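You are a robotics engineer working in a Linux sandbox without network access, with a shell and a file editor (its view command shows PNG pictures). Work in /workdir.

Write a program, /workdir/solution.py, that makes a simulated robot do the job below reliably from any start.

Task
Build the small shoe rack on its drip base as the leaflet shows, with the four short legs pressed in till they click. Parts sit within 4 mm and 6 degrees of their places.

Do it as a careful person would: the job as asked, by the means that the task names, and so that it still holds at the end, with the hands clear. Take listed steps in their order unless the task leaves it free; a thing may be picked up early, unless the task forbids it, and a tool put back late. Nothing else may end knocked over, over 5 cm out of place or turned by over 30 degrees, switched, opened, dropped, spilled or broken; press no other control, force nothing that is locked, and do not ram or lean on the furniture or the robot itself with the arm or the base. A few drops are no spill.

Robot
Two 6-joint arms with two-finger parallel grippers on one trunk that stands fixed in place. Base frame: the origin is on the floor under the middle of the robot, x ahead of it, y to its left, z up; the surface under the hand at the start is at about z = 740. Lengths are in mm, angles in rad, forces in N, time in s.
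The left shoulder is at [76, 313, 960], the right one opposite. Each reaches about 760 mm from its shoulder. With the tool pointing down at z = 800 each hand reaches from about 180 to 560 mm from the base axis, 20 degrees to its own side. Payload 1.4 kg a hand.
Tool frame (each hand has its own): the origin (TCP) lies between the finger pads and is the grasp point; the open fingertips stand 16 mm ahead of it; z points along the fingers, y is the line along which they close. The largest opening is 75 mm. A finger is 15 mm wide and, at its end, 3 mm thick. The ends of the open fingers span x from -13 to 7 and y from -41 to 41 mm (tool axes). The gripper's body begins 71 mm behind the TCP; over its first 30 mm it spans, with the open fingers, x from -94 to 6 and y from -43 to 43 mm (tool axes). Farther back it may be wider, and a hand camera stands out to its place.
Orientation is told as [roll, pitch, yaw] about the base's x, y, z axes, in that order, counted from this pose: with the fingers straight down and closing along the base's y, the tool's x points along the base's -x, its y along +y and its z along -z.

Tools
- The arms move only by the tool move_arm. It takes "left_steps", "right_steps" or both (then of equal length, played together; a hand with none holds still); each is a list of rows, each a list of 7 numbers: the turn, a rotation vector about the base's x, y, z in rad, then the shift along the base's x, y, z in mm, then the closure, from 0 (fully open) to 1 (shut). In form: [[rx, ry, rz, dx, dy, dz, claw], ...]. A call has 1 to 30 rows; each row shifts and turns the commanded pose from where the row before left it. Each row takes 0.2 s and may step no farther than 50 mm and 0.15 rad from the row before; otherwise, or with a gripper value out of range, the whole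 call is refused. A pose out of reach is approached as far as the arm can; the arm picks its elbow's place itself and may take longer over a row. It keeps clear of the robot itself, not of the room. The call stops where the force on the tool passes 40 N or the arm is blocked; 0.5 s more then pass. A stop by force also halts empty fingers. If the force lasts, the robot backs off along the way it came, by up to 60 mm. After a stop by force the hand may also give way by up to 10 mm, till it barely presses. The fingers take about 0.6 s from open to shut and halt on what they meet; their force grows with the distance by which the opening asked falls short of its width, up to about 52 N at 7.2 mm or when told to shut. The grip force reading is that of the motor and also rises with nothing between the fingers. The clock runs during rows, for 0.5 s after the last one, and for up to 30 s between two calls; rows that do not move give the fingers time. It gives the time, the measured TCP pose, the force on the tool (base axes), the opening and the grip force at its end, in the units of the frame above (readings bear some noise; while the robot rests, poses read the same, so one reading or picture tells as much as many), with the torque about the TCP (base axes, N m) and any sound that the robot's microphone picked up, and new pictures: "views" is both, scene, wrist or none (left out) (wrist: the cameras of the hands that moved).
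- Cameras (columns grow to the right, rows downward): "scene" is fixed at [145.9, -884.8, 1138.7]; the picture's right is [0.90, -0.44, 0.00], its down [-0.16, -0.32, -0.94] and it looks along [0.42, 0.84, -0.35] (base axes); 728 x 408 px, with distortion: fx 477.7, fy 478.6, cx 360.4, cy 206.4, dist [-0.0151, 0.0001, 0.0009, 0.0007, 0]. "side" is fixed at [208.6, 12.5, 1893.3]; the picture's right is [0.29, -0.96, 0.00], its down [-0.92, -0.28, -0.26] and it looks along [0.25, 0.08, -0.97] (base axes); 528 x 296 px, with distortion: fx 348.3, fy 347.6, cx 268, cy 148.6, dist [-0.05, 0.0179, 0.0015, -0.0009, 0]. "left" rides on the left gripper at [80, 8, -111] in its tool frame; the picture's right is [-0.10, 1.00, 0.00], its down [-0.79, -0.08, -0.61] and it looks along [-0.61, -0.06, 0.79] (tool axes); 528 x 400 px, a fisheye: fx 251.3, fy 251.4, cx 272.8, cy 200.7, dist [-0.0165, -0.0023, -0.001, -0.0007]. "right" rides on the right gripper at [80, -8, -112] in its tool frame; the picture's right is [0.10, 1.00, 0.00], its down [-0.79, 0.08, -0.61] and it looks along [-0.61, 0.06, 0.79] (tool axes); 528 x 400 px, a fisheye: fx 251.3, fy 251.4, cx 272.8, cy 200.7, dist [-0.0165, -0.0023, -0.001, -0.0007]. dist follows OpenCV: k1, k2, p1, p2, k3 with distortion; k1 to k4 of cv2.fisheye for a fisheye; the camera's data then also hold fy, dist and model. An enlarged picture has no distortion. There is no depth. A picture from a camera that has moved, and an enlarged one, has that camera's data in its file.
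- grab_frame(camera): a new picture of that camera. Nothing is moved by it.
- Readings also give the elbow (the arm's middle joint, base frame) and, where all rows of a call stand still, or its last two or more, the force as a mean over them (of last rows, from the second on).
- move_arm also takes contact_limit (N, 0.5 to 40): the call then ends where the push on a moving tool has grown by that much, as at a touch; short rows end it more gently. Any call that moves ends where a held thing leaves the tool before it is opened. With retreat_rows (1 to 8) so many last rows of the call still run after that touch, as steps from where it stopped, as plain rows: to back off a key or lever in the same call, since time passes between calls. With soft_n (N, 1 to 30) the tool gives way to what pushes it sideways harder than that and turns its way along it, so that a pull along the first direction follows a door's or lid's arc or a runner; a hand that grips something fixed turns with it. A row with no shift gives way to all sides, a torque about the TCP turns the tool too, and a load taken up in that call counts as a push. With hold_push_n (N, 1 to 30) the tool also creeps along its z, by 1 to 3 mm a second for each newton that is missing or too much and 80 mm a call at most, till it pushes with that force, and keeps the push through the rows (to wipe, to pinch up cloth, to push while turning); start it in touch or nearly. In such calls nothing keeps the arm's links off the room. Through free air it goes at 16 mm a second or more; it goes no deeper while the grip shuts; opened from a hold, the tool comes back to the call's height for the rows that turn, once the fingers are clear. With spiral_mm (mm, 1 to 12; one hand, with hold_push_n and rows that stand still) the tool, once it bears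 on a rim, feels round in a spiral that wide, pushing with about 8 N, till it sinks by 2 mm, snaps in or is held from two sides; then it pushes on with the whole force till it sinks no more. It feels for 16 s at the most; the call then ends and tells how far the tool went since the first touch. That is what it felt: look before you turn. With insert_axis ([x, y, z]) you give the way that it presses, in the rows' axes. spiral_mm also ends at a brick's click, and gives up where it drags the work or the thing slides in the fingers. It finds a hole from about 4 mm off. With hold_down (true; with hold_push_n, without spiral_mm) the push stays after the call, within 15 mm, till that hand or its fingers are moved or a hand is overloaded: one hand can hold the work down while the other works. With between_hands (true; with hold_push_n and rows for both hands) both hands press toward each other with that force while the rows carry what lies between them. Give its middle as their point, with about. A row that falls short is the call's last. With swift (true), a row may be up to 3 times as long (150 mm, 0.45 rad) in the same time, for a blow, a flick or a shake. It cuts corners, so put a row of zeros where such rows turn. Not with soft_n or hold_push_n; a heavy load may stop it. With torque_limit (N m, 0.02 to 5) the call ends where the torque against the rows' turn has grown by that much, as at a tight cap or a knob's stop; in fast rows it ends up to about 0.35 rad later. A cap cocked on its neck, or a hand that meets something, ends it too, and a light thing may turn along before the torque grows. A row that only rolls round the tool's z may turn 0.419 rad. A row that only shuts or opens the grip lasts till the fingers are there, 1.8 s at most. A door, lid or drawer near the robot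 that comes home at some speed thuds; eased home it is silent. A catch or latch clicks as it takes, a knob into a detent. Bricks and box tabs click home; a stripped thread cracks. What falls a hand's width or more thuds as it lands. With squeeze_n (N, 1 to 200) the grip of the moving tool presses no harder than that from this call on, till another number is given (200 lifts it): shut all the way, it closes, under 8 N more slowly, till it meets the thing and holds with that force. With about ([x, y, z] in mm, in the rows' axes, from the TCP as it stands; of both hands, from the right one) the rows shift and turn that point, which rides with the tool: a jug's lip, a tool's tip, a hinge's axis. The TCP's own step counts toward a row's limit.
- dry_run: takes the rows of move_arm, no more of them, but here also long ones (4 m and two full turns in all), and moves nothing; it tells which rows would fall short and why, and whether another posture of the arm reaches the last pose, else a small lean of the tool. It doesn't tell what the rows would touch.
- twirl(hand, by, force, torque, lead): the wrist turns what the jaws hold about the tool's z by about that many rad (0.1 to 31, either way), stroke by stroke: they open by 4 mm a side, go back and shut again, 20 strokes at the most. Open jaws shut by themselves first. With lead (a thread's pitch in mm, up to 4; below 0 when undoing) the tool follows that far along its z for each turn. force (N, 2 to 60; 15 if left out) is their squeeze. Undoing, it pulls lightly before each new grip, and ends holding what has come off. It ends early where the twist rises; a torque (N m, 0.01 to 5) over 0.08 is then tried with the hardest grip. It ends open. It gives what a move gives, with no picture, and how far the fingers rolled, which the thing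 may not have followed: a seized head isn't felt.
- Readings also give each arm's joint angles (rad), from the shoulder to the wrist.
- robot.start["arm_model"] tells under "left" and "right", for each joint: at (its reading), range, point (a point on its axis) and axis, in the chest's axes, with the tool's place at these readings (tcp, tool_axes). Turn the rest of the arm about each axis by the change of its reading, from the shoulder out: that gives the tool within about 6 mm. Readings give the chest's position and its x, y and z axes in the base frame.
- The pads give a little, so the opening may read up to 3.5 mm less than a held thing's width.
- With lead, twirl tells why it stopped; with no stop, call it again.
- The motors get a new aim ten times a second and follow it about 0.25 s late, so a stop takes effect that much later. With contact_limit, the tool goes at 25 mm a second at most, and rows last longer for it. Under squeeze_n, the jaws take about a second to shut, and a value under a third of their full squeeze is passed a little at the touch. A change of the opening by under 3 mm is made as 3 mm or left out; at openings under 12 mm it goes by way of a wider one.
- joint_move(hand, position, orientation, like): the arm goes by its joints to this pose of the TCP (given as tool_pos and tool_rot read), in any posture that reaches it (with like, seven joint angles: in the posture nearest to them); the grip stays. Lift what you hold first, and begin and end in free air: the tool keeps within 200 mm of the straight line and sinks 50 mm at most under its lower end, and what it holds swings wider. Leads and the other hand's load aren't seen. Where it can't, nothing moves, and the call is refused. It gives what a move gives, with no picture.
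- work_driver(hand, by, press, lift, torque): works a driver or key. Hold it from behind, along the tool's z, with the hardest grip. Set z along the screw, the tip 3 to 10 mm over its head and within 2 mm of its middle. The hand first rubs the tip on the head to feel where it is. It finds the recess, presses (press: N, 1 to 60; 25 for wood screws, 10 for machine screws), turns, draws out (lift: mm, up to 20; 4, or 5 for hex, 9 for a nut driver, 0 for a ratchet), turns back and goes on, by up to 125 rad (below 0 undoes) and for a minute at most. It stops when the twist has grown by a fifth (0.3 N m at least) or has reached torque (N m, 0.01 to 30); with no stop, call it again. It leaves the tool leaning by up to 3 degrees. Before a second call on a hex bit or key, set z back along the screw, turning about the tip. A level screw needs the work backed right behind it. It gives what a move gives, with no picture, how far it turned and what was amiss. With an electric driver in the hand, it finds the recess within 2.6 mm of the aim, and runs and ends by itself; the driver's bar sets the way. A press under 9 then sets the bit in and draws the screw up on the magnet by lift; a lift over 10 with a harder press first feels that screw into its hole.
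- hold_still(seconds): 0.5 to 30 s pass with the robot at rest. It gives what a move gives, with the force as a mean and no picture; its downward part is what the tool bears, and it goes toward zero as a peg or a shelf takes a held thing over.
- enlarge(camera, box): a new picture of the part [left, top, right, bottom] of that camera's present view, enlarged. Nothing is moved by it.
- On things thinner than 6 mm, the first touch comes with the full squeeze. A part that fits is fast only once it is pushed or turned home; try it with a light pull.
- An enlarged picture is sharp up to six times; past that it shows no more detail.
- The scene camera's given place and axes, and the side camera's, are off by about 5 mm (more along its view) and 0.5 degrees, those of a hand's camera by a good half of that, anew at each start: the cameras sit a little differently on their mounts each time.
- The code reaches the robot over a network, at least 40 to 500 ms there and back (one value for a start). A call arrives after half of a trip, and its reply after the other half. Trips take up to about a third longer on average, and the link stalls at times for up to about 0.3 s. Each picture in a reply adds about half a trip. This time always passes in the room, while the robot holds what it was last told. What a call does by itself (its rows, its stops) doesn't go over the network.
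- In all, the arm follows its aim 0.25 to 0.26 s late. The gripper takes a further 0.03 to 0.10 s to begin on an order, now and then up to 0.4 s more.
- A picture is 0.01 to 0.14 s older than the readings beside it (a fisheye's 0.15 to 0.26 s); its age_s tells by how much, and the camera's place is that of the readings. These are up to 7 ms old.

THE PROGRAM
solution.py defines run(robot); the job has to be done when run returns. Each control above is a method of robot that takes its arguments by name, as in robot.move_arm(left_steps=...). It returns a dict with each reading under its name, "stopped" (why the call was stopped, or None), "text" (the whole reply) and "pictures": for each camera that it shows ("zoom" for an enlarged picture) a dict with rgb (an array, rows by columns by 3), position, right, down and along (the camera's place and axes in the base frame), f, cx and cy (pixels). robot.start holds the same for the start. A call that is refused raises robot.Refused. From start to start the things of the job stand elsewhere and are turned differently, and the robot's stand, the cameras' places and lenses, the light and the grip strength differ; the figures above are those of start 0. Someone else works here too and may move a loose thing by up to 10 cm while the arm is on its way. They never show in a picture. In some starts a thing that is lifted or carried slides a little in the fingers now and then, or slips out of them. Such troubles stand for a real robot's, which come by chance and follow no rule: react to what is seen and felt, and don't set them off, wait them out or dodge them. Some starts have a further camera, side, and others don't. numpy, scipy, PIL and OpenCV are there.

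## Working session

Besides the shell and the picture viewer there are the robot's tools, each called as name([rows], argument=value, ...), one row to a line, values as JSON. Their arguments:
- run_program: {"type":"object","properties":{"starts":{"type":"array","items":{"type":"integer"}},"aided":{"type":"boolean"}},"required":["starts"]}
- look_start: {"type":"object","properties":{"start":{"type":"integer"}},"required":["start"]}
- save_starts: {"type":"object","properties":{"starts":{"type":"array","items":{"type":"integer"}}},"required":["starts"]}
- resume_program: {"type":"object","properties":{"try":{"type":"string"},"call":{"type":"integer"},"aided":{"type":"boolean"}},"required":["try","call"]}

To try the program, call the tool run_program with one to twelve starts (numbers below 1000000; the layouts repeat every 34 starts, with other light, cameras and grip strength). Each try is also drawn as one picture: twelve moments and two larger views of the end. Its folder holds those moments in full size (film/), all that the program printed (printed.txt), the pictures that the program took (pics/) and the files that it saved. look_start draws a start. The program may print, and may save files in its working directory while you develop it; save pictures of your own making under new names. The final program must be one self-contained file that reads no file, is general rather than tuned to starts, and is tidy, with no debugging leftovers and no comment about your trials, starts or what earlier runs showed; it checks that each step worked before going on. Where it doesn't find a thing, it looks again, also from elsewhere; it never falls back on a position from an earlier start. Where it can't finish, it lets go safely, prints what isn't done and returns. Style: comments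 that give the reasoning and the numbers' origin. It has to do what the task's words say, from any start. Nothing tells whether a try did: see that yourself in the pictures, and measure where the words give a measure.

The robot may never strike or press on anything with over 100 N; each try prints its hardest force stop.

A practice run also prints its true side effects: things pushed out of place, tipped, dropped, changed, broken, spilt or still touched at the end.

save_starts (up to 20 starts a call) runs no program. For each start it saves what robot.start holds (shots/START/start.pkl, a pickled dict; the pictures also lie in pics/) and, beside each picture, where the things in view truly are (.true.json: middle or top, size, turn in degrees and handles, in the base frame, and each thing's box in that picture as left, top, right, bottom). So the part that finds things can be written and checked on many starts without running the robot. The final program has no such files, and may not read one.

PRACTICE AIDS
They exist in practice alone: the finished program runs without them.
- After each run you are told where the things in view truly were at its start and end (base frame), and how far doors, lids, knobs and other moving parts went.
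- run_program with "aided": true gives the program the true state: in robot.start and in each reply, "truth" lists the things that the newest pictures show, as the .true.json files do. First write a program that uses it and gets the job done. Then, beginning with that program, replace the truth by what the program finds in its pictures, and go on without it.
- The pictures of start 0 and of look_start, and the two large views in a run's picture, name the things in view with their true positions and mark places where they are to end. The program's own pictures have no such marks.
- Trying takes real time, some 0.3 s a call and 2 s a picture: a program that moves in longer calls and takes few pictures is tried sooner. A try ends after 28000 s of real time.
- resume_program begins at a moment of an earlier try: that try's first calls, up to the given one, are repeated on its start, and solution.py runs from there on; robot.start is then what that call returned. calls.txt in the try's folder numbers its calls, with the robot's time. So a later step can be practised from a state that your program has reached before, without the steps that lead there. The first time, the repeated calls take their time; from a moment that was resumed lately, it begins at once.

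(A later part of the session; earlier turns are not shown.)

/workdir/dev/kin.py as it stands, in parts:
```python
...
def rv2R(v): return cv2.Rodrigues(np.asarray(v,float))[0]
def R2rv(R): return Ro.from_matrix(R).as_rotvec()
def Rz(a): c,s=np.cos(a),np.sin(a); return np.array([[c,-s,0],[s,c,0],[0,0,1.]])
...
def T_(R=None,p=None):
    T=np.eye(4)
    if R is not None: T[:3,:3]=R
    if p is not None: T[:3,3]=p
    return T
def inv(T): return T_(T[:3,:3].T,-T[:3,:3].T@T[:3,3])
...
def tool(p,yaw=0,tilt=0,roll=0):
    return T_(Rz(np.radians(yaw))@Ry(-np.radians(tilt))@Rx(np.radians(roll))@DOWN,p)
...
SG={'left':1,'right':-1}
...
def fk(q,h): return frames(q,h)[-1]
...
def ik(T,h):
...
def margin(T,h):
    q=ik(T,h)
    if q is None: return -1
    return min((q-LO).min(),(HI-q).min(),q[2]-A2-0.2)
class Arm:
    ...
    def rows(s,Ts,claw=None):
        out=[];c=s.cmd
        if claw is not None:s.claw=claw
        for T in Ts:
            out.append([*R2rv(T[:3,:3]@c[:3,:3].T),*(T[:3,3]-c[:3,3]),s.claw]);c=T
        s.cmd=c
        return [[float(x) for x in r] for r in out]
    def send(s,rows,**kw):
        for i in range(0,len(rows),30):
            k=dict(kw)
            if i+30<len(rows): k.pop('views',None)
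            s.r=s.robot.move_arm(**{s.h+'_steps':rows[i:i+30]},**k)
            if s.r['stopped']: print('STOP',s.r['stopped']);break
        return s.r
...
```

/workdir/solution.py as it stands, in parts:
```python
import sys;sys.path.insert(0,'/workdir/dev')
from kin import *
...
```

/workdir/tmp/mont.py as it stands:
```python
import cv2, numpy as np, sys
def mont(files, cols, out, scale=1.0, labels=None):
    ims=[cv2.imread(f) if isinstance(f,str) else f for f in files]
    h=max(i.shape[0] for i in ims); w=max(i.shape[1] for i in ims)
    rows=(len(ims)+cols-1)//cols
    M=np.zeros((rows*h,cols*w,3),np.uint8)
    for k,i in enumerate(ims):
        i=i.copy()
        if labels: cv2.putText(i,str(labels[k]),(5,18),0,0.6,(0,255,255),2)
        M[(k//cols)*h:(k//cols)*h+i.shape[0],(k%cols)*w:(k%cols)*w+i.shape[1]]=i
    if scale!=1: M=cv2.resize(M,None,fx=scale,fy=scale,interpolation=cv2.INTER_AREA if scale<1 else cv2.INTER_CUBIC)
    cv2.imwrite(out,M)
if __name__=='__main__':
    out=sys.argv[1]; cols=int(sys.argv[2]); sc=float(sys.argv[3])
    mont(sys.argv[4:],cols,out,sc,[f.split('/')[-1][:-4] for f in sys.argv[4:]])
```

View /workdir/tmp/a.png

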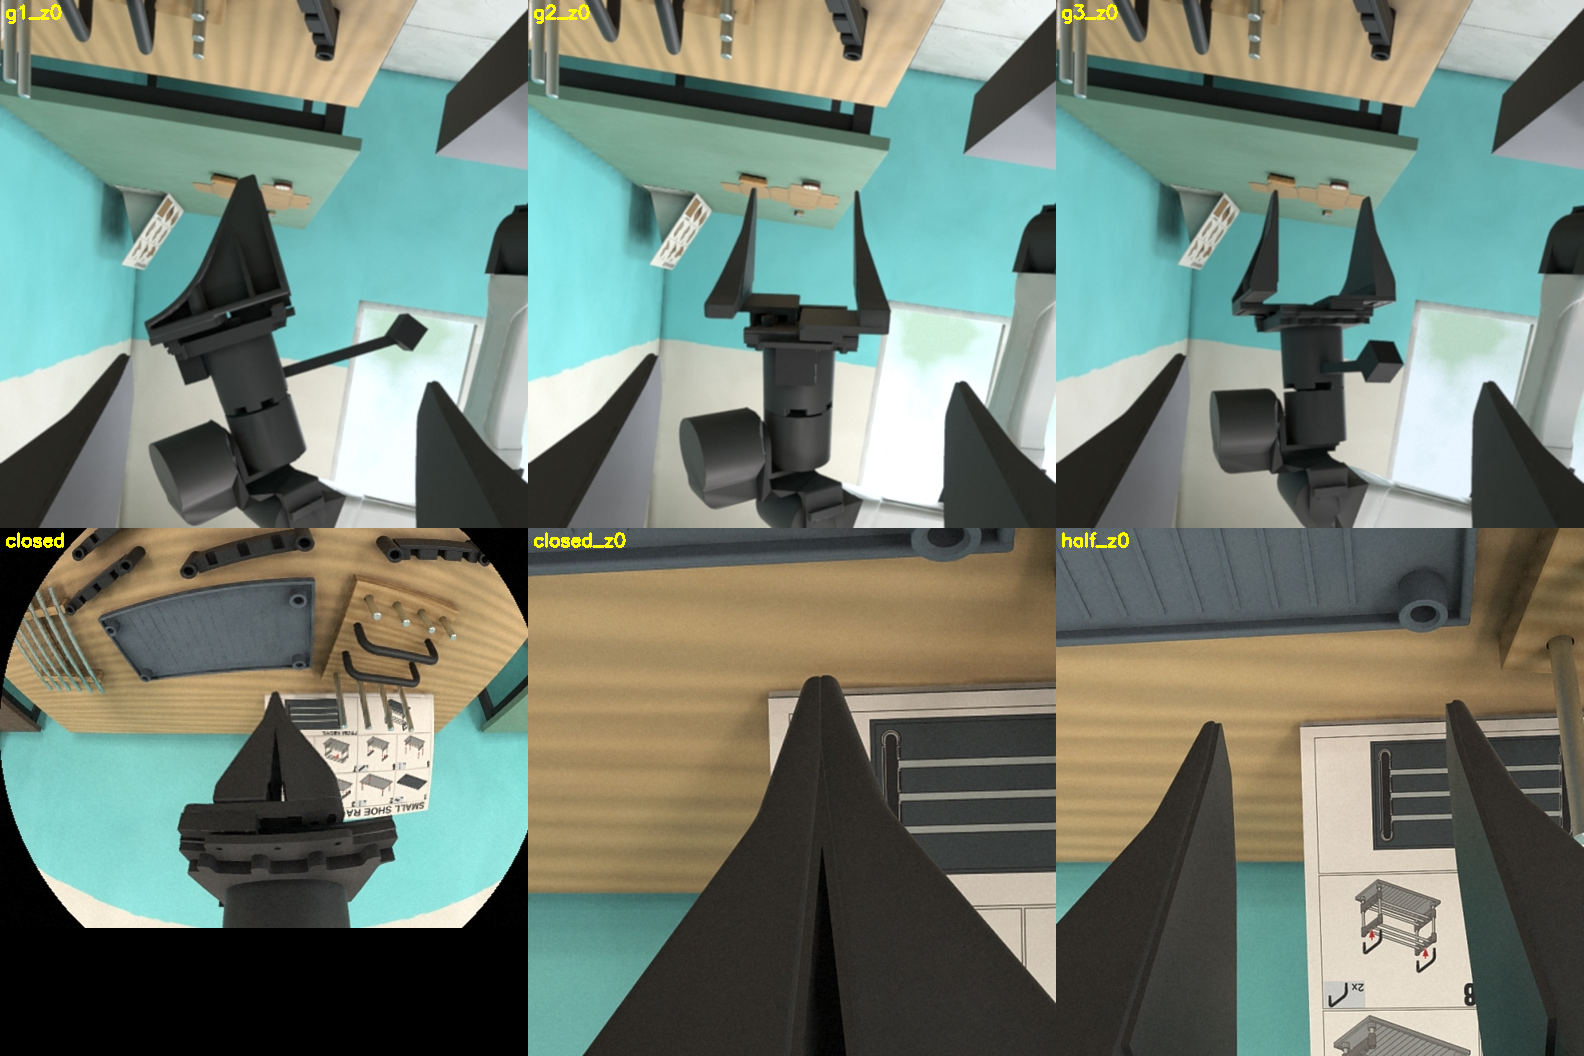

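```bash
cd /workdir; cat > dev/eng.py <<'E'
from kin import *
def unit(v): 
    v=np.asarray(v,float); return v/np.linalg.norm(v,axis=-1,keepdims=True)
def apply(T,P): return np.asarray(P)@T[:3,:3].T+T[:3,3]
def twist(v): return T_(rv2R(v[3:]),v[:3])
def untwist(T): return np.r_[T[:3,3],R2rv(T[:3,:3])]
EZ=np.array([0,0,1.])
class Shape:
    def __init__(s): s.pts=np.zeros((0,8));s.cyls=[];s.boxes=[]
    def add(s,P,D,r=0,tag=0):
        P=np.atleast_2d(P);n=len(P)
        s.pts=np.r_[s.pts,np.c_[P,np.broadcast_to(D,(n,3)),np.full(n,r),np.full(n,tag)]]
    def line(s,a,b,r=0,step=4,tag=0,n=None):
        a,b=np.array(a,float),np.array(b,float);n=n or max(1,int(round(np.linalg.norm(b-a)/step)))
        s.add(a+np.outer((np.arange(n)+.5)/n,b-a),unit(b-a),r,tag)
    def ring(s,c,r,n=20,axes=((1,0,0),(0,1,0)),tag=0):
        t=np.arange(n)*2*np.pi/n;A=np.array(axes,float)
        s.add(np.array(c)+r*np.c_[np.cos(t),np.sin(t)]@A,np.c_[-np.sin(t),np.cos(t)]@A,0,tag)
    def tube(s,a,b,r,step=4,tag=0,n=None):
        s.line(a,b,r,step,tag,n);s.line(a,b,-r,step,tag,n);s.cyls.append(np.r_[a,b,r])
    def box(s,lo,hi): s.boxes.append(np.array([lo,hi],float))
    def samples(s,eye):
        P,D,r=s.pts[:,:3],s.pts[:,3:6],s.pts[:,6:7]
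        v=eye-P;v=v-D*(v*D).sum(1,keepdims=True);d=np.linalg.norm(v,axis=1,keepdims=True)+1e-9;v=v/d
        k=np.clip(abs(r)/d,0,1)
        return P+abs(r)*k*v+r*np.sqrt(1-k*k)*np.cross(D,v),D
    def hides(s,eye,P,gap=0.8,shrink=0.3):
        v=P-eye;L=np.linalg.norm(v,axis=1);v=v/L[:,None];out=np.zeros(len(P),bool);far=L-gap
        with np.errstate(all='ignore'):
            for lo,hi in s.boxes:
                a,b=(lo+shrink-eye)/v,(hi-shrink-eye)/v
                t0,t1=np.minimum(a,b).max(1),np.maximum(a,b).min(1)
                out|=(t0<t1)&(t0<far)&(t1>0)
            for c in s.cyls:
                h=np.linalg.norm(c[3:6]-c[:3]);ax=(c[3:6]-c[:3])/h;o=eye-c[:3]
                oz,vz=o@ax,v@ax;A=1-vz*vz;B=v@o-oz*vz;C=o@o-oz*oz-(c[6]-shrink)**2
                q=np.sqrt(B*B-A*C);a,b=(shrink-oz)/vz,(h-shrink-oz)/vz
                t0,t1=np.maximum((-B-q)/A,np.minimum(a,b)),np.minimum((-B+q)/A,np.maximum(a,b))
                out|=(t0<t1)&(t0<far)&(t1>0)
        return out
class View:
    def __init__(s,p):
        s.p=p;s.img=cv2.GaussianBlur(p['rgb'].astype(np.float32),(0,0),0.7);s.h,s.w=s.img.shape[:2]
        U,_,Vt=np.linalg.svd(np.array([p['right'],p['down'],p['along']]).T);s.told=T_(U@Vt,p['position'])
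        s.fish=p.get('model')=='fisheye'
    def pix(s,c): return pix(s.p,c)
    def inside(s,c,uv,m=3):
        ok=(uv[:,0]>m)&(uv[:,1]>m)&(uv[:,0]<s.w-1-m)&(uv[:,1]<s.h-1-m)&(c[:,2]>10)
        if s.fish: ok&=np.hypot(uv[:,0]-s.p['cx'],uv[:,1]-s.p['cy'])<258
        elif 'dist' in s.p: ok&=np.hypot(c[:,0],c[:,1])<1.5*c[:,2]
        return ok
    def rays(s,uv):
        p=s.p;uv=np.atleast_2d(uv).astype(float);x=(uv[:,0]-p['cx'])/p['f'];y=(uv[:,1]-p['cy'])/p.get('fy',p['f'])
        if s.fish:
            td=np.hypot(x,y)+1e-9;th=td.copy();k=p['dist']
            for _ in range(6): t2=th*th;th=td/(1+t2*(k[0]+t2*(k[1]+t2*(k[2]+t2*k[3]))))
            return np.c_[x/td*np.sin(th),y/td*np.sin(th),np.cos(th)]
        return unit(np.c_[x,y,np.ones(len(x))])
    def profile(s,uv,n,R):
        t=np.arange(-R-1,R+2,dtype=np.float32);acc=0
        for k in (-2,-1,0,1,2):
            X=uv[:,:1]+n[:,:1]*t-k*n[:,1:];Y=uv[:,1:]+n[:,1:]*t+k*n[:,:1]
            acc=acc+cv2.remap(s.img,X.astype(np.float32),Y.astype(np.float32),cv2.INTER_LINEAR,borderMode=cv2.BORDER_REPLICATE)
        acc/=5
        return np.linalg.norm(acc[:,2:]-acc[:,:-2],axis=2)/2
    def peaks(s,uv,n,R,K=3):
        g=s.profile(uv,n,R+1);a,b,c=g[:,:-2],g[:,1:-1],g[:,2:]
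        st=np.where((b>=a)&(b>c),b,0);off=np.arange(-R,R+1)+0.5*(a-c)/np.minimum(a-2*b+c,-1e-6)
        i=np.argsort(-st,1)[:,:K];r=np.arange(len(g))[:,None]
        return off[r,i],st[r,i]
def visible(bodies,C,mask=None):
    "bodies: list of (shape, T world); returns per body (world pts, tangents, index)"
    out=[]
    for sh,T in bodies:
        P,D=sh.samples(apply(inv(T),C[:3,3]));out.append((apply(T,P),D@T[:3,:3].T))
    P=np.concatenate([o[0] for o in out]);hid=np.zeros(len(P),bool)
    for sh,T in bodies:
        I=inv(T);hid|=sh.hides(apply(I,C[:3,3]),apply(I,P))
    res=[];k=0
    for P,D in out:
        i=np.flatnonzero(~hid[k:k+len(P)]);k+=len(P);res.append((P[i],D[i],i))
    return res
def overlay(v,C,bodies,scale=2,extra=None):
    im=cv2.resize((255*(v.p['rgb']/255.)**0.7).astype(np.uint8)[:,:,::-1],None,fx=scale,fy=scale,interpolation=cv2.INTER_CUBIC)
    for k,(P,D,i) in enumerate(visible(bodies,C)):
        if not len(P): continue
        c=apply(inv(C),P);uv=v.pix(c);ok=v.inside(c,uv)
        for u in uv[ok]: cv2.circle(im,tuple(((u*scale+(scale-1)/2)*16).astype(int)),16,[(0,0,255),(0,255,0),(255,0,255),(0,255,255),(255,255,0)][k%5],-1,cv2.LINE_AA,4)
    return im
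def on_plane(x,y,yaw,z=740): return T_(Rz(np.radians(yaw)),[x,y,z])
E
cat > dev/t1.py <<'E'
import sys;sys.path[:0]=['/workdir/dev','/workdir/tmp']
from eng import *
from mont import mont
log=pickle.load(open('/workdir/runs/005_start0/log.pkl','rb'));V={n:View(p) for n,h,r,p in log}
def grid(n,box,sc):
    im=(255*(V[n].p['rgb']/255.)**0.6).astype(np.uint8)[box[1]:box[3],box[0]:box[2],::-1]
    im=cv2.resize(im,None,fx=sc,fy=sc,interpolation=cv2.INTER_CUBIC)
    for x in range(-(-box[0]//20)*20,box[2],20): cv2.putText(im,str(x),(int((x-box[0]+.5)*sc),12),0,.35,(0,0,255));cv2.line(im,(int((x-box[0]+.5)*sc),0),(int((x-box[0]+.5)*sc),20),(0,0,255))
    for y in range(-(-box[1]//20)*20,box[3],20): cv2.putText(im,str(y),(0,int((y-box[1]+.5)*sc)),0,.35,(0,0,255));cv2.line(im,(0,int((y-box[1]+.5)*sc)),(20,int((y-box[1]+.5)*sc)),(0,0,255))
    return im
mont([grid('bar1_z1',[30,40,528,260],3),grid('bar1_z0',[50,150,548,370],3)],1,'/workdir/tmp/a.png')
E
python3 dev/t1.py
```

```text
(no output)
```

View /workdir/tmp/a.png

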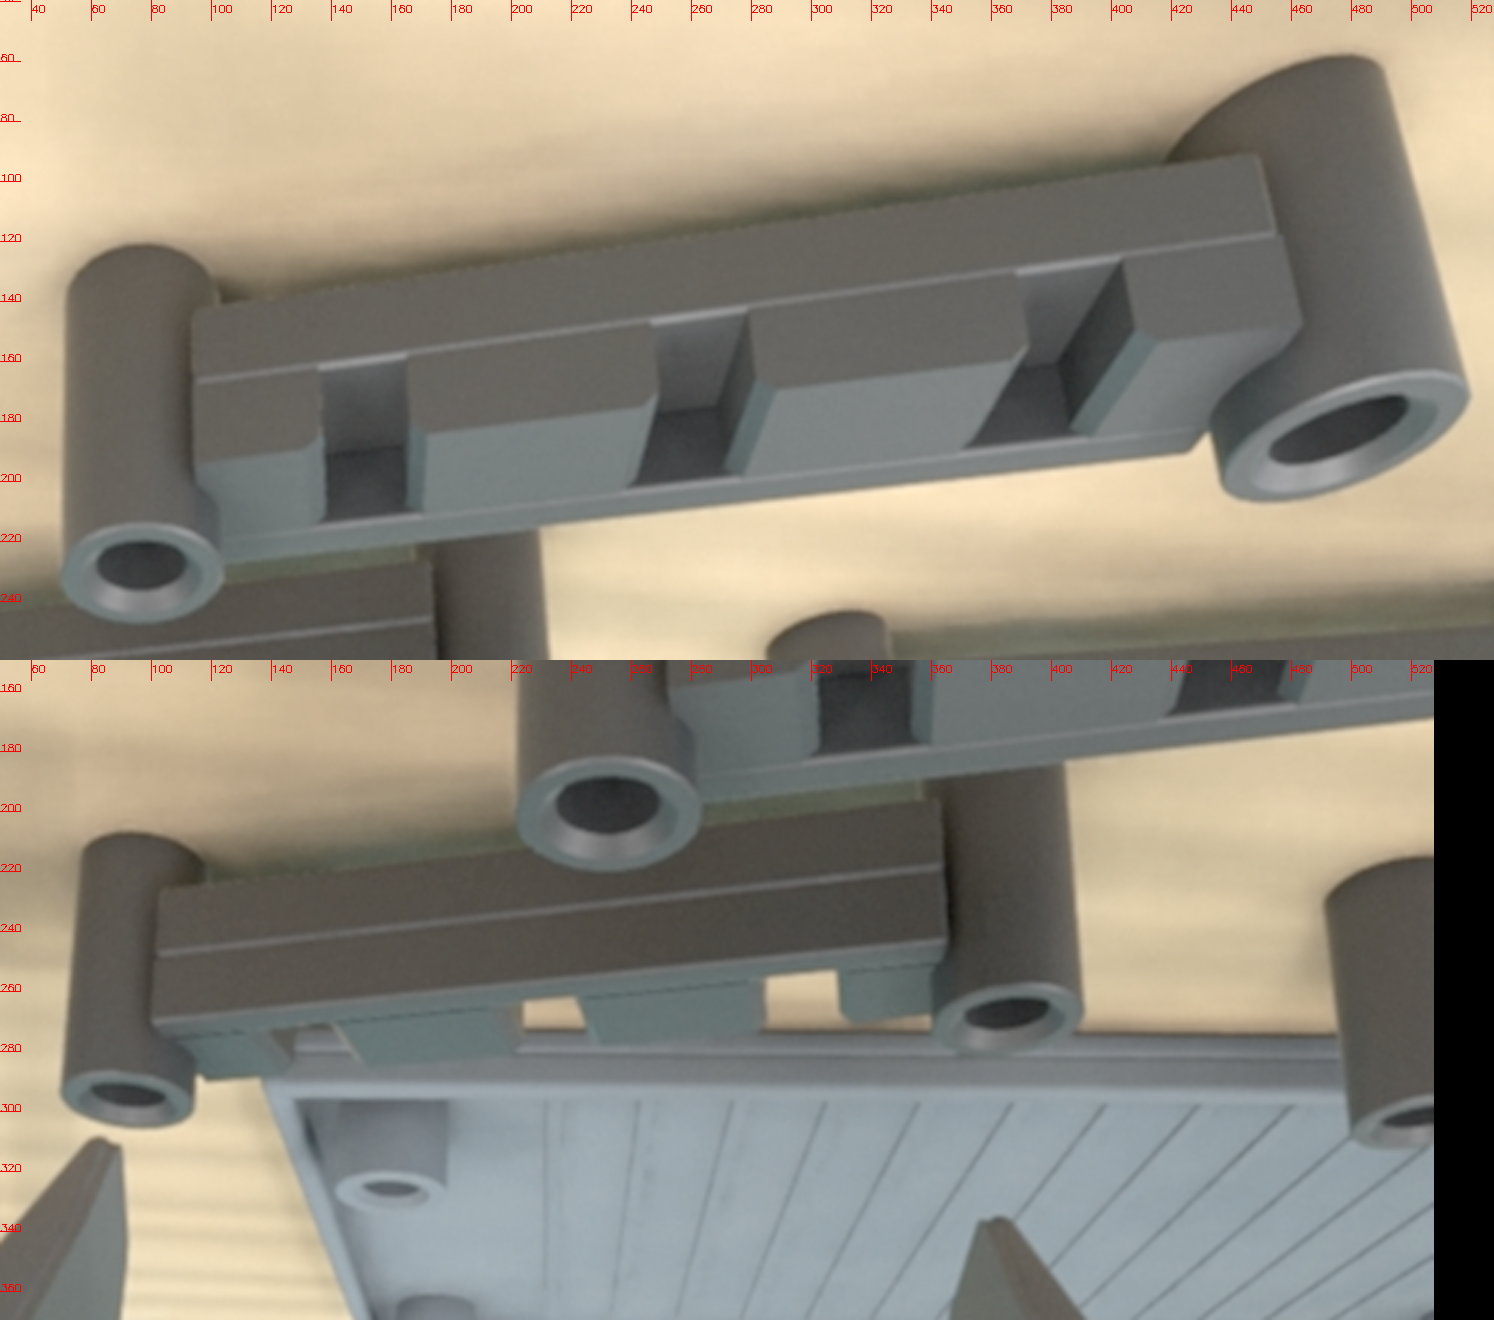

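```bash
cd /workdir; cat > dev/shp.py <<'E'
from eng import *
from scipy.optimize import least_squares
G=dict(b_r=11.5,b_w=11.,b_y=61.,b_z0=8.,b_z1=22.,b_z2=36.,b_z3=36.,b_wall=-6.,b_wb=11.,b_p=36.,b_pw=6.,b_ch=2.,b_hole=6.6,b_hz=3.,b_cone=9.5,
  t_x=153.,t_r=12.5,t_floor=6.,t_rim=16.,t_th=6.,t_hole=6.3,t_hz=3.,t_cone=9.3,t_e=0.,
  h_x=145.,h_y=90.,h_z=24.,h_leg=-100.,h_post=100.,h_a=-25.,h_b=25.,legtop=66.,h_bend=20.,h_top=74.5,h_r=7.5,h_sh=28.,peg=6.,p_ch=1.)
def bar(g):
    s=Shape()
    for y in (-70,70):
        s.tube([0,y,0],[0,y,44],g['b_r'],n=8)
        s.ring([0,y,44],g['b_r']);s.ring([0,y,0],g['b_r']);s.ring([0,y,44],g['b_cone'],14);s.ring([0,y,44-g['b_hz']],g['b_hole'],14)
        s.cyls[-1][5]=40
    w,wb,Y=g['b_w'],-g['b_wb'],g['b_y'];z0,z1,z2,z3=[g['b_z%d'%i] for i in range(4)];xw=g['b_wall']
    s.box([wb,-Y,z0],[w,Y,z1]);s.box([wb,-Y,z1],[xw,Y,z3])
    s.line([w,-Y,z0],[w,Y,z0],n=25);s.line([wb,-Y,z0],[wb,Y,z0],n=25);s.line([wb,-Y,z3],[wb,Y,z3],n=25)
    for x in (w,wb):
        for y in (-Y,Y): s.line([x,y,z0],[x,y,z2],n=5)
    pw,ch=g['b_pw'],g['b_ch'];e=[-Y]
    for c in (-g['b_p'],0,g['b_p']):
        e+=[c-pw,c+pw]
        s.line([w,c-pw,z1],[w,c+pw,z1],n=3);s.line([xw,c-pw,z1],[xw,c+pw,z1],n=3);s.line([xw,c-pw,z3],[xw,c+pw,z3],n=3)
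        for k in (-1,1):
            s.line([w,c+k*pw,z1],[w,c+k*pw,z2-ch],n=3);s.line([w,c+k*pw,z2-ch],[xw,c+k*pw,z2-ch],n=4);s.line([w,c+k*(pw+ch),z2],[xw,c+k*(pw+ch),z2],n=4);s.line([w,c+k*pw,z1],[xw,c+k*pw,z1],n=3)
    e.append(Y)
    for a,b in zip(e[::2],e[1::2]):
        s.box([xw,a,z1],[w,b,z2-ch]);s.box([xw,a+ch,z1],[w,b-ch,z2]);s.line([w,a+ch,z2],[w,b-ch,z2],n=5)
    return s
def base(g):
    s=Shape();X,Y=180-g['t_e'],95-g['t_e'];t=g['t_th'];zr,zf=g['t_rim'],g['t_floor']
    s.box([-X,-Y,0],[X,Y,zf])
    for k in (-1,1):
        s.box([-X,min(k*Y,k*(Y-t)),0],[X,max(k*Y,k*(Y-t)),zr-1]);s.box([min(k*X,k*(X-t)),-Y,0],[max(k*X,k*(X-t)),Y,zr-1])
        for d,z in ((0,0),(0,zr),(t,zr),(t,zf)):
            s.line([-X+d,k*(Y-d),z],[X-d,k*(Y-d),z],n=40);s.line([k*(X-d),-Y+d,z],[k*(X-d),Y-d,z],n=24)
        for y in (-70,70):
            x=k*g['t_x'];s.tube([x,y,zf],[x,y,28],g['t_r'],n=4);s.cyls[-1][5]=24
            s.ring([x,y,28],g['t_r']);s.ring([x,y,zf],g['t_r'],12);s.ring([x,y,28],g['t_cone'],14);s.ring([x,y,28-g['t_hz']],g['t_hole'],14)
    return s
def peg(s,x,y,z0,z1,g,n):
    s.tube([x,y,z0],[x,y,z1-g['p_ch']],g['peg'],n=n);s.ring([x,y,z1-g['p_ch']],g['peg'],12);s.ring([x,y,z1],g['peg']-g['p_ch'],12)
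def hoop(s,x,g):
    R=g['h_bend'];zt=g['h_top'];r=g['h_r']
    for k in (-1,1):
        s.tube([x,70*k,g['h_z']],[x,70*k,g['h_sh']],g['peg'],n=1);s.ring([x,70*k,g['h_sh']],r,10)
        s.tube([x,70*k,g['h_sh']],[x,70*k,zt-R],r,n=6)
        t=np.linspace(0,np.pi/2,6);Q=np.c_[np.full(6,x),k*(70-R+R*np.cos(t)),zt-R+R*np.sin(t)]
        for a,b in zip(Q,Q[1:]): s.tube(a,b,r,n=1)
    s.tube([x,-70+R,zt],[x,70-R,zt],r,n=20)
def holder(g):
    s=Shape();X,Y,Z=g['h_x'],g['h_y'],g['h_z'];x0=g.get('h_x0',0)
    s.box([x0-X,-Y,0],[x0+X,Y,Z])
    for k in (-1,1):
        for z in (0,Z): s.line([x0-X,k*Y,z],[x0+X,k*Y,z],n=25);s.line([x0+k*X,-Y,z],[x0+k*X,Y,z],n=20)
    for y in np.linspace(-70,70,4):
        peg(s,g['h_leg'],y,Z,g['legtop'],g,8);peg(s,g['h_post'],y,Z,136,g,16)
    hoop(s,g['h_a'],g);hoop(s,g['h_b'],g)
    return s
def geom(v,C,P,D):
    I=inv(C);c=apply(I,P);uv=v.pix(c);t=unit(v.pix(c+0.05*D@I[:3,:3].T)-uv+1e-9)
    return c,uv,np.c_[-t[:,1],t[:,0]]
def shapefit(looks,objs,g,free,Rs=(8,5,3,2,2),fixC=(),verbose=True):
    """looks: list of [views, C, object indices]; objs: list of [maker, (x,y,yaw), free?]"""
    for R in Rs:
        def unpack(x):
            gg=dict(g);k=0
            for n in free: gg[n]=g[n]+x[k];k+=1
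            Cs=[]
            for l in looks: Cs.append(l[1]@twist(x[k:k+6]*[1,1,1,.005,.005,.005]));k+=6
            Ps=[]
            for o in objs:
                if o[2]: Ps.append(np.array(o[1])+x[k:k+3]*[1,1,.3]);k+=3
                else: Ps.append(np.array(o[1]))
            return gg,Cs,Ps
        nx=len(free)+6*len(looks)+3*sum(o[2] for o in objs)
        S={m:m(g) for m in set(o[0] for o in objs)};B=[(S[o[0]],on_plane(*o[1])) for o in objs];M=[]
        for li,(views,C,idx) in enumerate(looks):
            for oi,(P,D,i) in enumerate(visible(B,C)):
                if oi not in idx or not len(P): continue
                for v in views:
                    c,uv,n=geom(v,C,P,D);ok=v.inside(c,uv)&~dark_mask(v,c)
                    if not ok.any(): continue
                    off,st=v.peaks(uv[ok],n[ok],R);k=np.argmax(st*np.exp(-(off/R)**2)*(st>1.5),1);r=np.arange(len(k));off,st=off[r,k],st[r,k];good=st>1.5
                    M.append((li,oi,v,i[ok][good],(uv[ok]+n[ok]*off[:,None])[good],n[ok][good],np.minimum(1,st[good]/6)**.5))
        def res(x):
            gg,Cs,Ps=unpack(x);S={m:m(gg) for m in set(o[0] for o in objs)};out=[]
            for li,oi,v,i,u,n,w in M:
                T=inv(Cs[li])@on_plane(*Ps[oi]);P,_=S[objs[oi][0]].samples(inv(T)[:3,3])
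                out.append(((v.pix(apply(T,P[i]))-u)*n).sum(1)*w)
            return np.concatenate(out+[x*0.05])
        r=least_squares(res,np.zeros(nx),loss='cauchy',f_scale=R/5,diff_step=None,max_nfev=6)
        gg,Cs,Ps=unpack(r.x);g.update(gg)
        for l,C in zip(looks,Cs): l[1]=C
        for o,p in zip(objs,Ps): o[1]=p
    if verbose: print('med',np.median(abs(r.fun)).round(2),{n:round(float(g[n]),2) for n in free})
def dark_mask(v,c):
    if not hasattr(v,'hand'): return np.zeros(len(c),bool)
    return v.hand(c)
E
cat > dev/t1.py <<'E'
import sys;sys.path[:0]=['/workdir/dev','/workdir/tmp']
from shp import *
from mont import mont
log=pickle.load(open('/workdir/runs/005_start0/log.pkl','rb'));V={n:View(p) for n,h,r,p in log}
v=V['bar1_z1'];g=dict(G);T=on_plane(288,-42,-165)
names=['b_w','b_y','b_z0','b_z1','b_z2','b_p','b_pw','b_ch','b_wall','b_z3']
def pts(g):
    w,Y,p,pw,ch=g['b_w'],g['b_y'],g['b_p'],g['b_pw'],g['b_ch'];z0,z1,z2=g['b_z0'],g['b_z1'],g['b_z2']
    return np.array([[0,70,44],[0,-70,44],[w,Y,z0],[w,-Y,z0],[w,Y,z1],[w,-Y,z1],[w,Y,z2],[w,-Y,z2],[w,p+pw,z1],[w,p-pw,z1],[w,pw,z1],[w,-pw,z1],[w,-p+pw,z1],[w,-p-pw,z1],
      [w,p+pw+ch,z2],[w,p-pw-ch,z2],[w,pw+ch,z2],[w,-pw-ch,z2],[w,-p+pw+ch,z2],[w,-p-pw-ch,z2],[g['b_wall'],p+pw,z1],[g['b_wall'],p-pw,z1],[g['b_wall'],p+pw,g['b_z3']],[-w,-Y,g['b_z3']]])
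U=np.array([(77.0,230.3),(478,185),(94,143.3),(448,91.3),(94.7,166.3),(455.3,116.7),(94.7,193.7),(463.7,147.7),(135.7,162),(165.7,158),(246.7,146.3),(279.3,142.3),(368,130.7),(403.3,125.7),(131.3,188.7),(171.7,183.7),(243.3,175),(288,170),(367,159.7),(415.3,153.3),(138,191.7),(164.7,188),(138,213.3),(426.3,190.7)])
def res(x):
    gg=dict(g);gg.update(zip(names,x[6:]));C=v.told@twist(x[:6]*[1,1,1,.01,.01,.01])
    return np.r_[(v.pix(apply(inv(C)@T,pts(gg)))-U).ravel(),x[:6]*.02]
r=least_squares(res,np.r_[np.zeros(6),[g[n] for n in names]]);print(r.x,abs(r.fun).max());g.update(zip(names,r.x[6:]))
C=v.told@twist(r.x[:6]*[1,1,1,.01,.01,.01])
objs=[[bar,(288,-42,-165),False],[bar,(371,-113,16),True],[bar,(366,104,-168),True],[base,(527,20,-86),True]]
looks=[[[V['bar1_z1'],V['bar1_z0']],C,[0]]]
shapefit(looks,objs[:1],g,[n for n in g if n.startswith('b_')],Rs=(5,3,2,2))
C=looks[0][1];print(untwist(inv(v.told)@C)*[1,1,1,57.3,57.3,57.3])
B=[(o[0](g),on_plane(*o[1])) for o in objs]
mont([overlay(V['bar1_z1'],C,B,2.5)[100:950],overlay(V['base1_z0'],V['base1_z0'].told,B,1.5)],1,'/workdir/tmp/a.png')
pickle.dump((g,C),open('/workdir/tmp/g.pkl','wb'))
E
python3 dev/t1.py
```

```text
[13.26  8.63  1.09 -3.2  -2.02  4.58 11.03 61.18 13.15 24.77 37.08 39.88  5.51  1.86 -5.15 35.46] 1.2359596671853268
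med 0.14 {'b_r': 10.87, 'b_w': 10.92, 'b_y': 61.59, 'b_z0': 12.48, 'b_z1': 23.66, 'b_z2': 36.41, 'b_z3': 34.94, 'b_wall': -5.73, 'b_wb': 11.82, 'b_p': 40.01, 'b_pw': 5.35, 'b_ch': 2.05, 'b_hole': 7.32, 'b_hz': 2.78, 'b_cone': 10.87}
[11.47  4.39  0.17 -2.89 -0.77  3.05]
```

View /workdir/tmp/a.png

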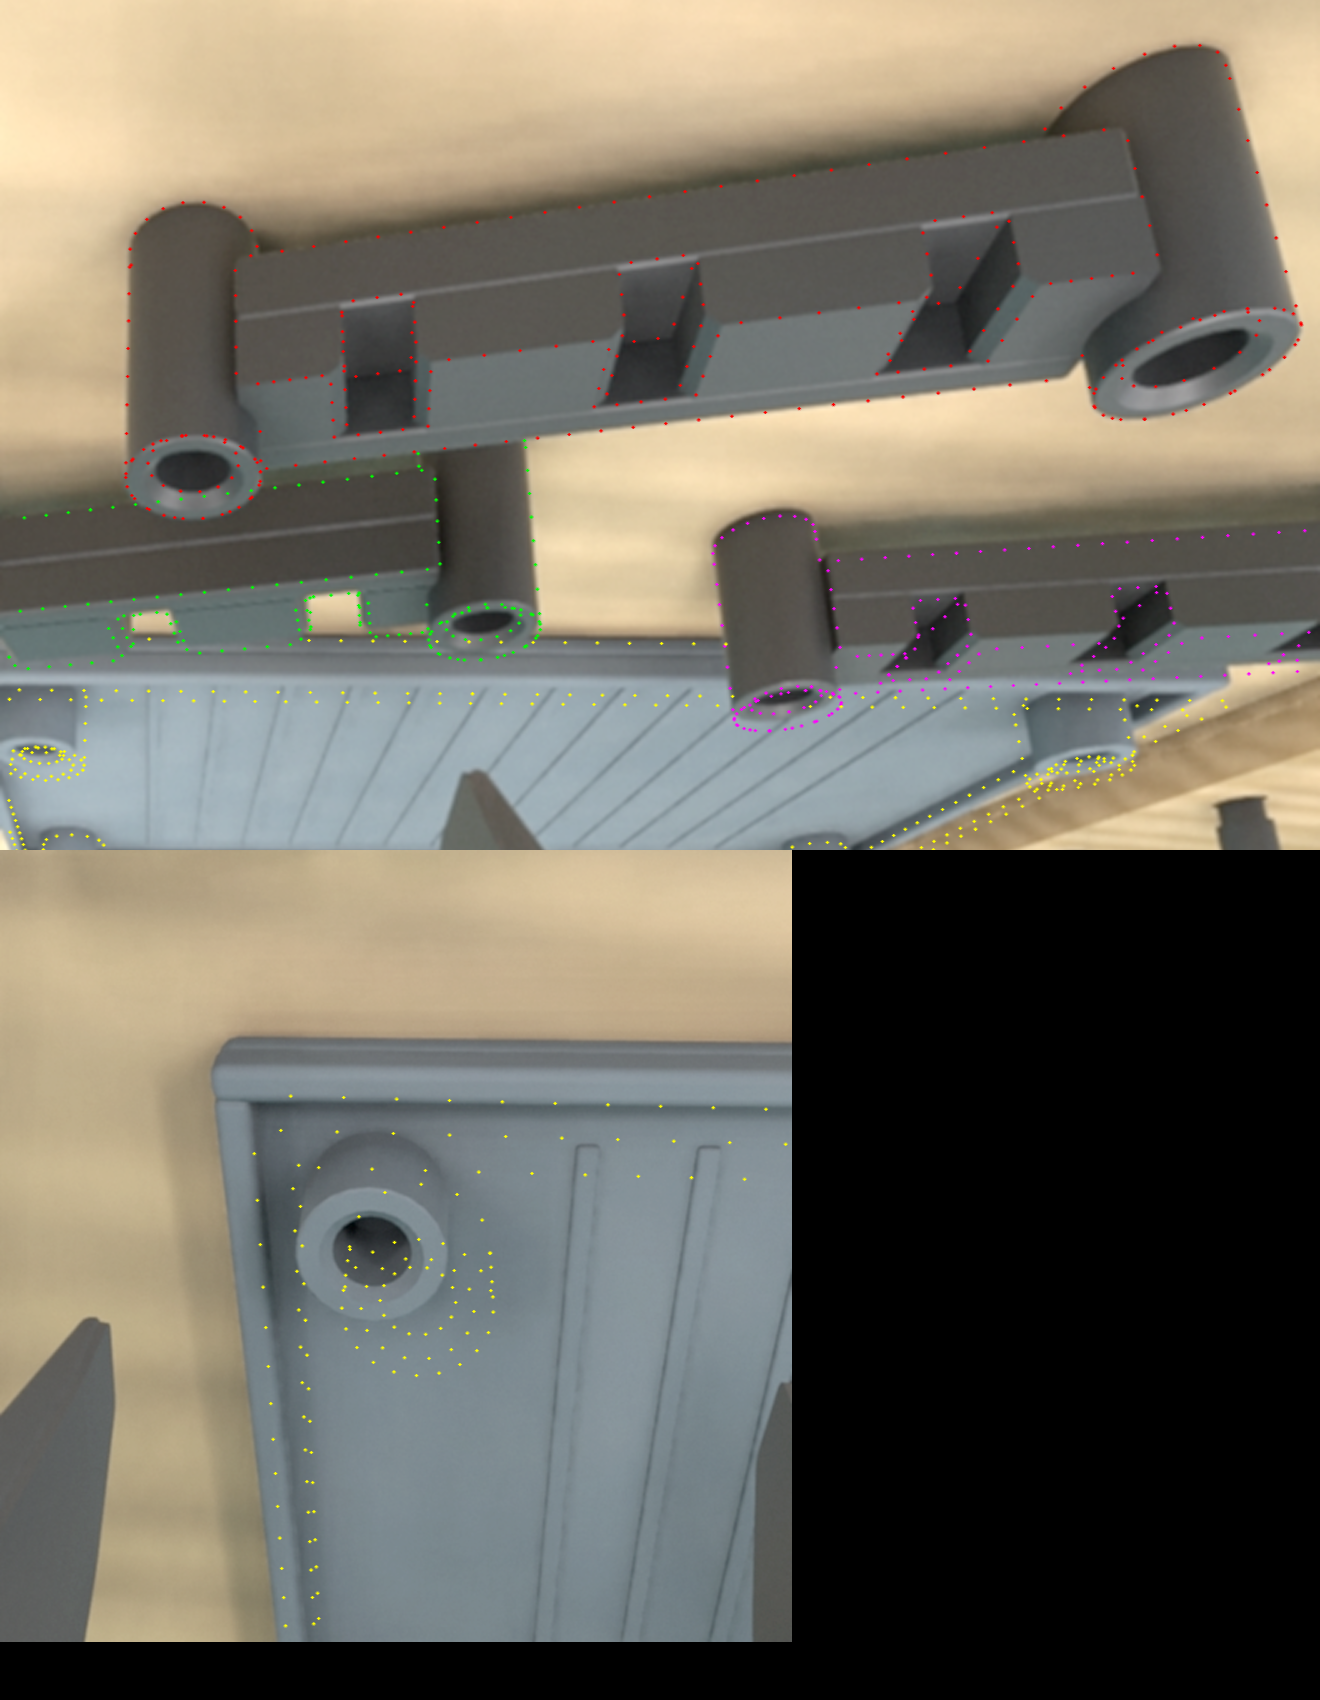

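```bash
cd /workdir; cat > dev/t2.py <<'E'
import sys;sys.path[:0]=['/workdir/dev','/workdir/tmp']
from shp import *
from mont import mont
log=pickle.load(open('/workdir/runs/005_start0/log.pkl','rb'));V={n:View(p) for n,h,r,p in log}
g,Cb=pickle.load(open('/workdir/tmp/g.pkl','rb'));g.update(b_r=11.3,b_cone=9.3,b_hole=6.6)
T=on_plane(522.5,333,-6);names=['h_x','h_y','h_z','legtop','h_leg']
ys=np.linspace(-70,70,4)
def pts(g):
    X,Y,Z=g['h_x'],g['h_y'],g['h_z'];L=[[g['h_leg'],y,g['legtop']] for y in ys]+[[g['h_leg'],y,Z] for y in ys]
    return (np.array([[-X,-Y,Z],[-X,Y,Z],[-X,-Y,0],[-X,Y,0]]+L+[[-25,-70,Z],[-25,70,Z]]),np.array([[-X,-Y,Z]]+L+[[100,y,136] for y in ys[:0]]),np.array([[100,y,136] for y in ys]+[[-25,-70,Z],[-25,70,Z]]))
U=[np.array([(14.5,143.6),(470,170),(21.8,119),(458,148),(78.2,275.5),(192.7,280),(302.7,283.6),(410,287.3),(90,214.5),(196.4,219),(297.3,223.6),(394.5,228),(111.8,317),(356.4,325.5)]),
np.array([(61.8,295.5),(152.7,400),(250,380),(356.4,357),(471.8,334.5),(146.4,302.7),(241.8,280),(345.5,254.5),(457.3,225.5)]),
(np.array([(764,1017),(870,1017),(971,1016),(1070,1015),(714,632),(1100,657)])-[581,581])/1.1]
vs=[V['hold1_z0'],V['hold3_z0'],V['hold2_z1']]
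def res(x):
    gg=dict(g);gg.update(zip(names,x[18:]));o=[x[:18]*.05]
    for k in range(3):
        C=vs[k].told@twist(x[6*k:6*k+6]*[1,1,1,.01,.01,.01]);o.append((vs[k].pix(apply(inv(C)@T,pts(gg)[k]))-U[k]).ravel())
    return np.concatenate(o)
r=least_squares(res,np.r_[np.zeros(18),[g[n] for n in names]]);print(r.x,abs(r.fun).max());g.update(zip(names,r.x[18:]))
Cs=[vs[k].told@twist(r.x[6*k:6*k+6]*[1,1,1,.01,.01,.01]) for k in range(3)]
objs=[[holder,(522.5,333,-6),False]]
looks=[[[V['hold1_z0']],Cs[0],[0]],[[V['hold3_z0']],Cs[1],[0]],[[V['hold2_z1']],Cs[2],[0]]]
shapefit(looks,objs,g,['h_x','h_y','h_z','h_leg','h_a','h_b','legtop','h_bend','h_top','h_r','h_sh','peg','p_ch'],Rs=(12,8,5,3,2,2))
B=[(holder(g),T)]
ims=[overlay(l[0][0],l[1],B,1.5) for l in looks]
# base
v=V['base1'];vz=V['base1_z0'];Tb=on_plane(527,20,-86)
def res(x):
    C=v.told@twist(x[:6]*[1,1,1,.01,.01,.01]);a=x[6]
    P=np.array([[a,-70,28],[a,70,28],[-a,70,28],[-a,-70,28]])
    return np.r_[(v.pix(apply(inv(C)@Tb,P))-np.array([(285,158),(288,273),(512,260),(562,183)])/1.1).ravel(),(vz.pix(apply(inv(C)@Tb,P[:1]))-[247.5,269]).ravel(),x[:6]*.05]
r=least_squares(res,np.r_[np.zeros(6),153]);print(r.x,abs(r.fun).max());g['t_x']=r.x[6];g['t_rim']=13;g['t_floor']=8
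lb=[[[v,vz],v.told@twist(r.x[:6]*[1,1,1,.01,.01,.01]),[0]],[[V['bar1_z1'],V['bar1_z0']],Cb,[0,1,2,3]]]
objs=[[base,(527,20,-86),False],[bar,(288,-42,-165),True],[bar,(371,-113,16),True],[bar,(366,104,-168),True]]
shapefit(lb,objs,g,[n for n in g if n.startswith('t_')],Rs=(8,5,3,2,2))
B=[(o[0](g),on_plane(*o[1])) for o in objs]
ims+=[overlay(vz,lb[0][1],B,1.5)]
mont(ims,2,'/workdir/tmp/a.png')
pickle.dump(g,open('/workdir/tmp/g2.pkl','wb'))
for l in looks+lb: print(untwist(inv(l[0][0].told)@l[1])*[1,1,1,57.3,57.3,57.3])
E
python3 dev/t2.py
cat > solution.py <<'E'
import sys;sys.path.insert(0,'/workdir/dev')
from kin import *
def run(robot):
    L=Arm(robot,'left');R=Arm(robot,'right');log=[]
    tr={t['name']:t for t in robot.start['truth']};b=np.array(tr['drip base']['centre'])
    rng=np.random.default_rng(1)
    for A,O in ((L,R),(R,L)):
        s=SG[A.h];O.line(tool([250,-s*520,1000],-s*40,15),claw=1);A.line(A.cmd,claw=1)
        n=0
        while n<16:
            yaw=rng.uniform(-110,70)*s;tilt=rng.uniform(0,50);roll=rng.uniform(-25,25)*(n%3==0)
            T=tool([rng.uniform(280,560),s*rng.uniform(-150,260),rng.uniform(930,1020)],yaw,tilt,roll)
            if margin(T,A.h)<0.08: continue
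            c=(inv(T)@np.r_[b,1])[:3]-[80,0,-111];c/=np.linalg.norm(c)
            if not(-0.55<c[0]<0.2 and abs(c[1])<0.5): continue
            q0=ik(A.cmd,A.h);q1=ik(T,A.h);m=int(max(3,abs(q1-q0).sum()/0.09))
            Ts=[fk(q0+(q1-q0)*k/m,A.h) for k in range(1,m+1)]
            if min(t[2,3] for t in Ts)<915: continue
            A.send(A.rows(Ts+[T]*3),views='wrist');p=A.r['pictures'][A.h]
            log.append((A.h,A.r,A.cmd.copy()));n+=1
    pickle.dump((robot.start,log),open('log.pkl','wb'))
E
```

```text
[ -0.37  37.15  -7.32  -0.27   3.48  -2.86   5.61  55.8  -12.08   5.11   4.13   2.19  -1.21 133.63  75.15  60.76   1.63   1.69  98.66 100.25  41.96  89.89 -76.2 ] 22.517537750738825
med 0.49 {'h_x': 104.81, 'h_y': 94.97, 'h_z': 39.48, 'h_leg': -82.12, 'h_a': -24.64, 'h_b': 27.35, 'legtop': 84.52, 'h_bend': 27.88, 'h_top': 69.55, 'h_r': 9.13, 'h_sh': 37.13, 'peg': 5.83, 'p_ch': 0.15}
[ -3.3  -11.67   5.39  -9.32   2.02   2.08 158.48] 1.251172422950475
med 0.49 {'t_x': 155.17, 't_r': 11.99, 't_floor': 14.37, 't_rim': 13.77, 't_th': 5.29, 't_hole': 6.25, 't_hz': 1.07, 't_cone': 7.95, 't_e': 0.21}
[ -3.69  25.98 -12.67  -1.33   2.62  -1.03]
[  2.8   39.88 -18.6    0.84   2.46   1.45]
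[ -1.78 132.59  67.82  32.8    0.75   1.55]
[ 5.37 -5.27  3.93 -3.6  -0.3   0.98]
[10.3   1.52 -0.94 -3.85 -0.64  3.19]
```

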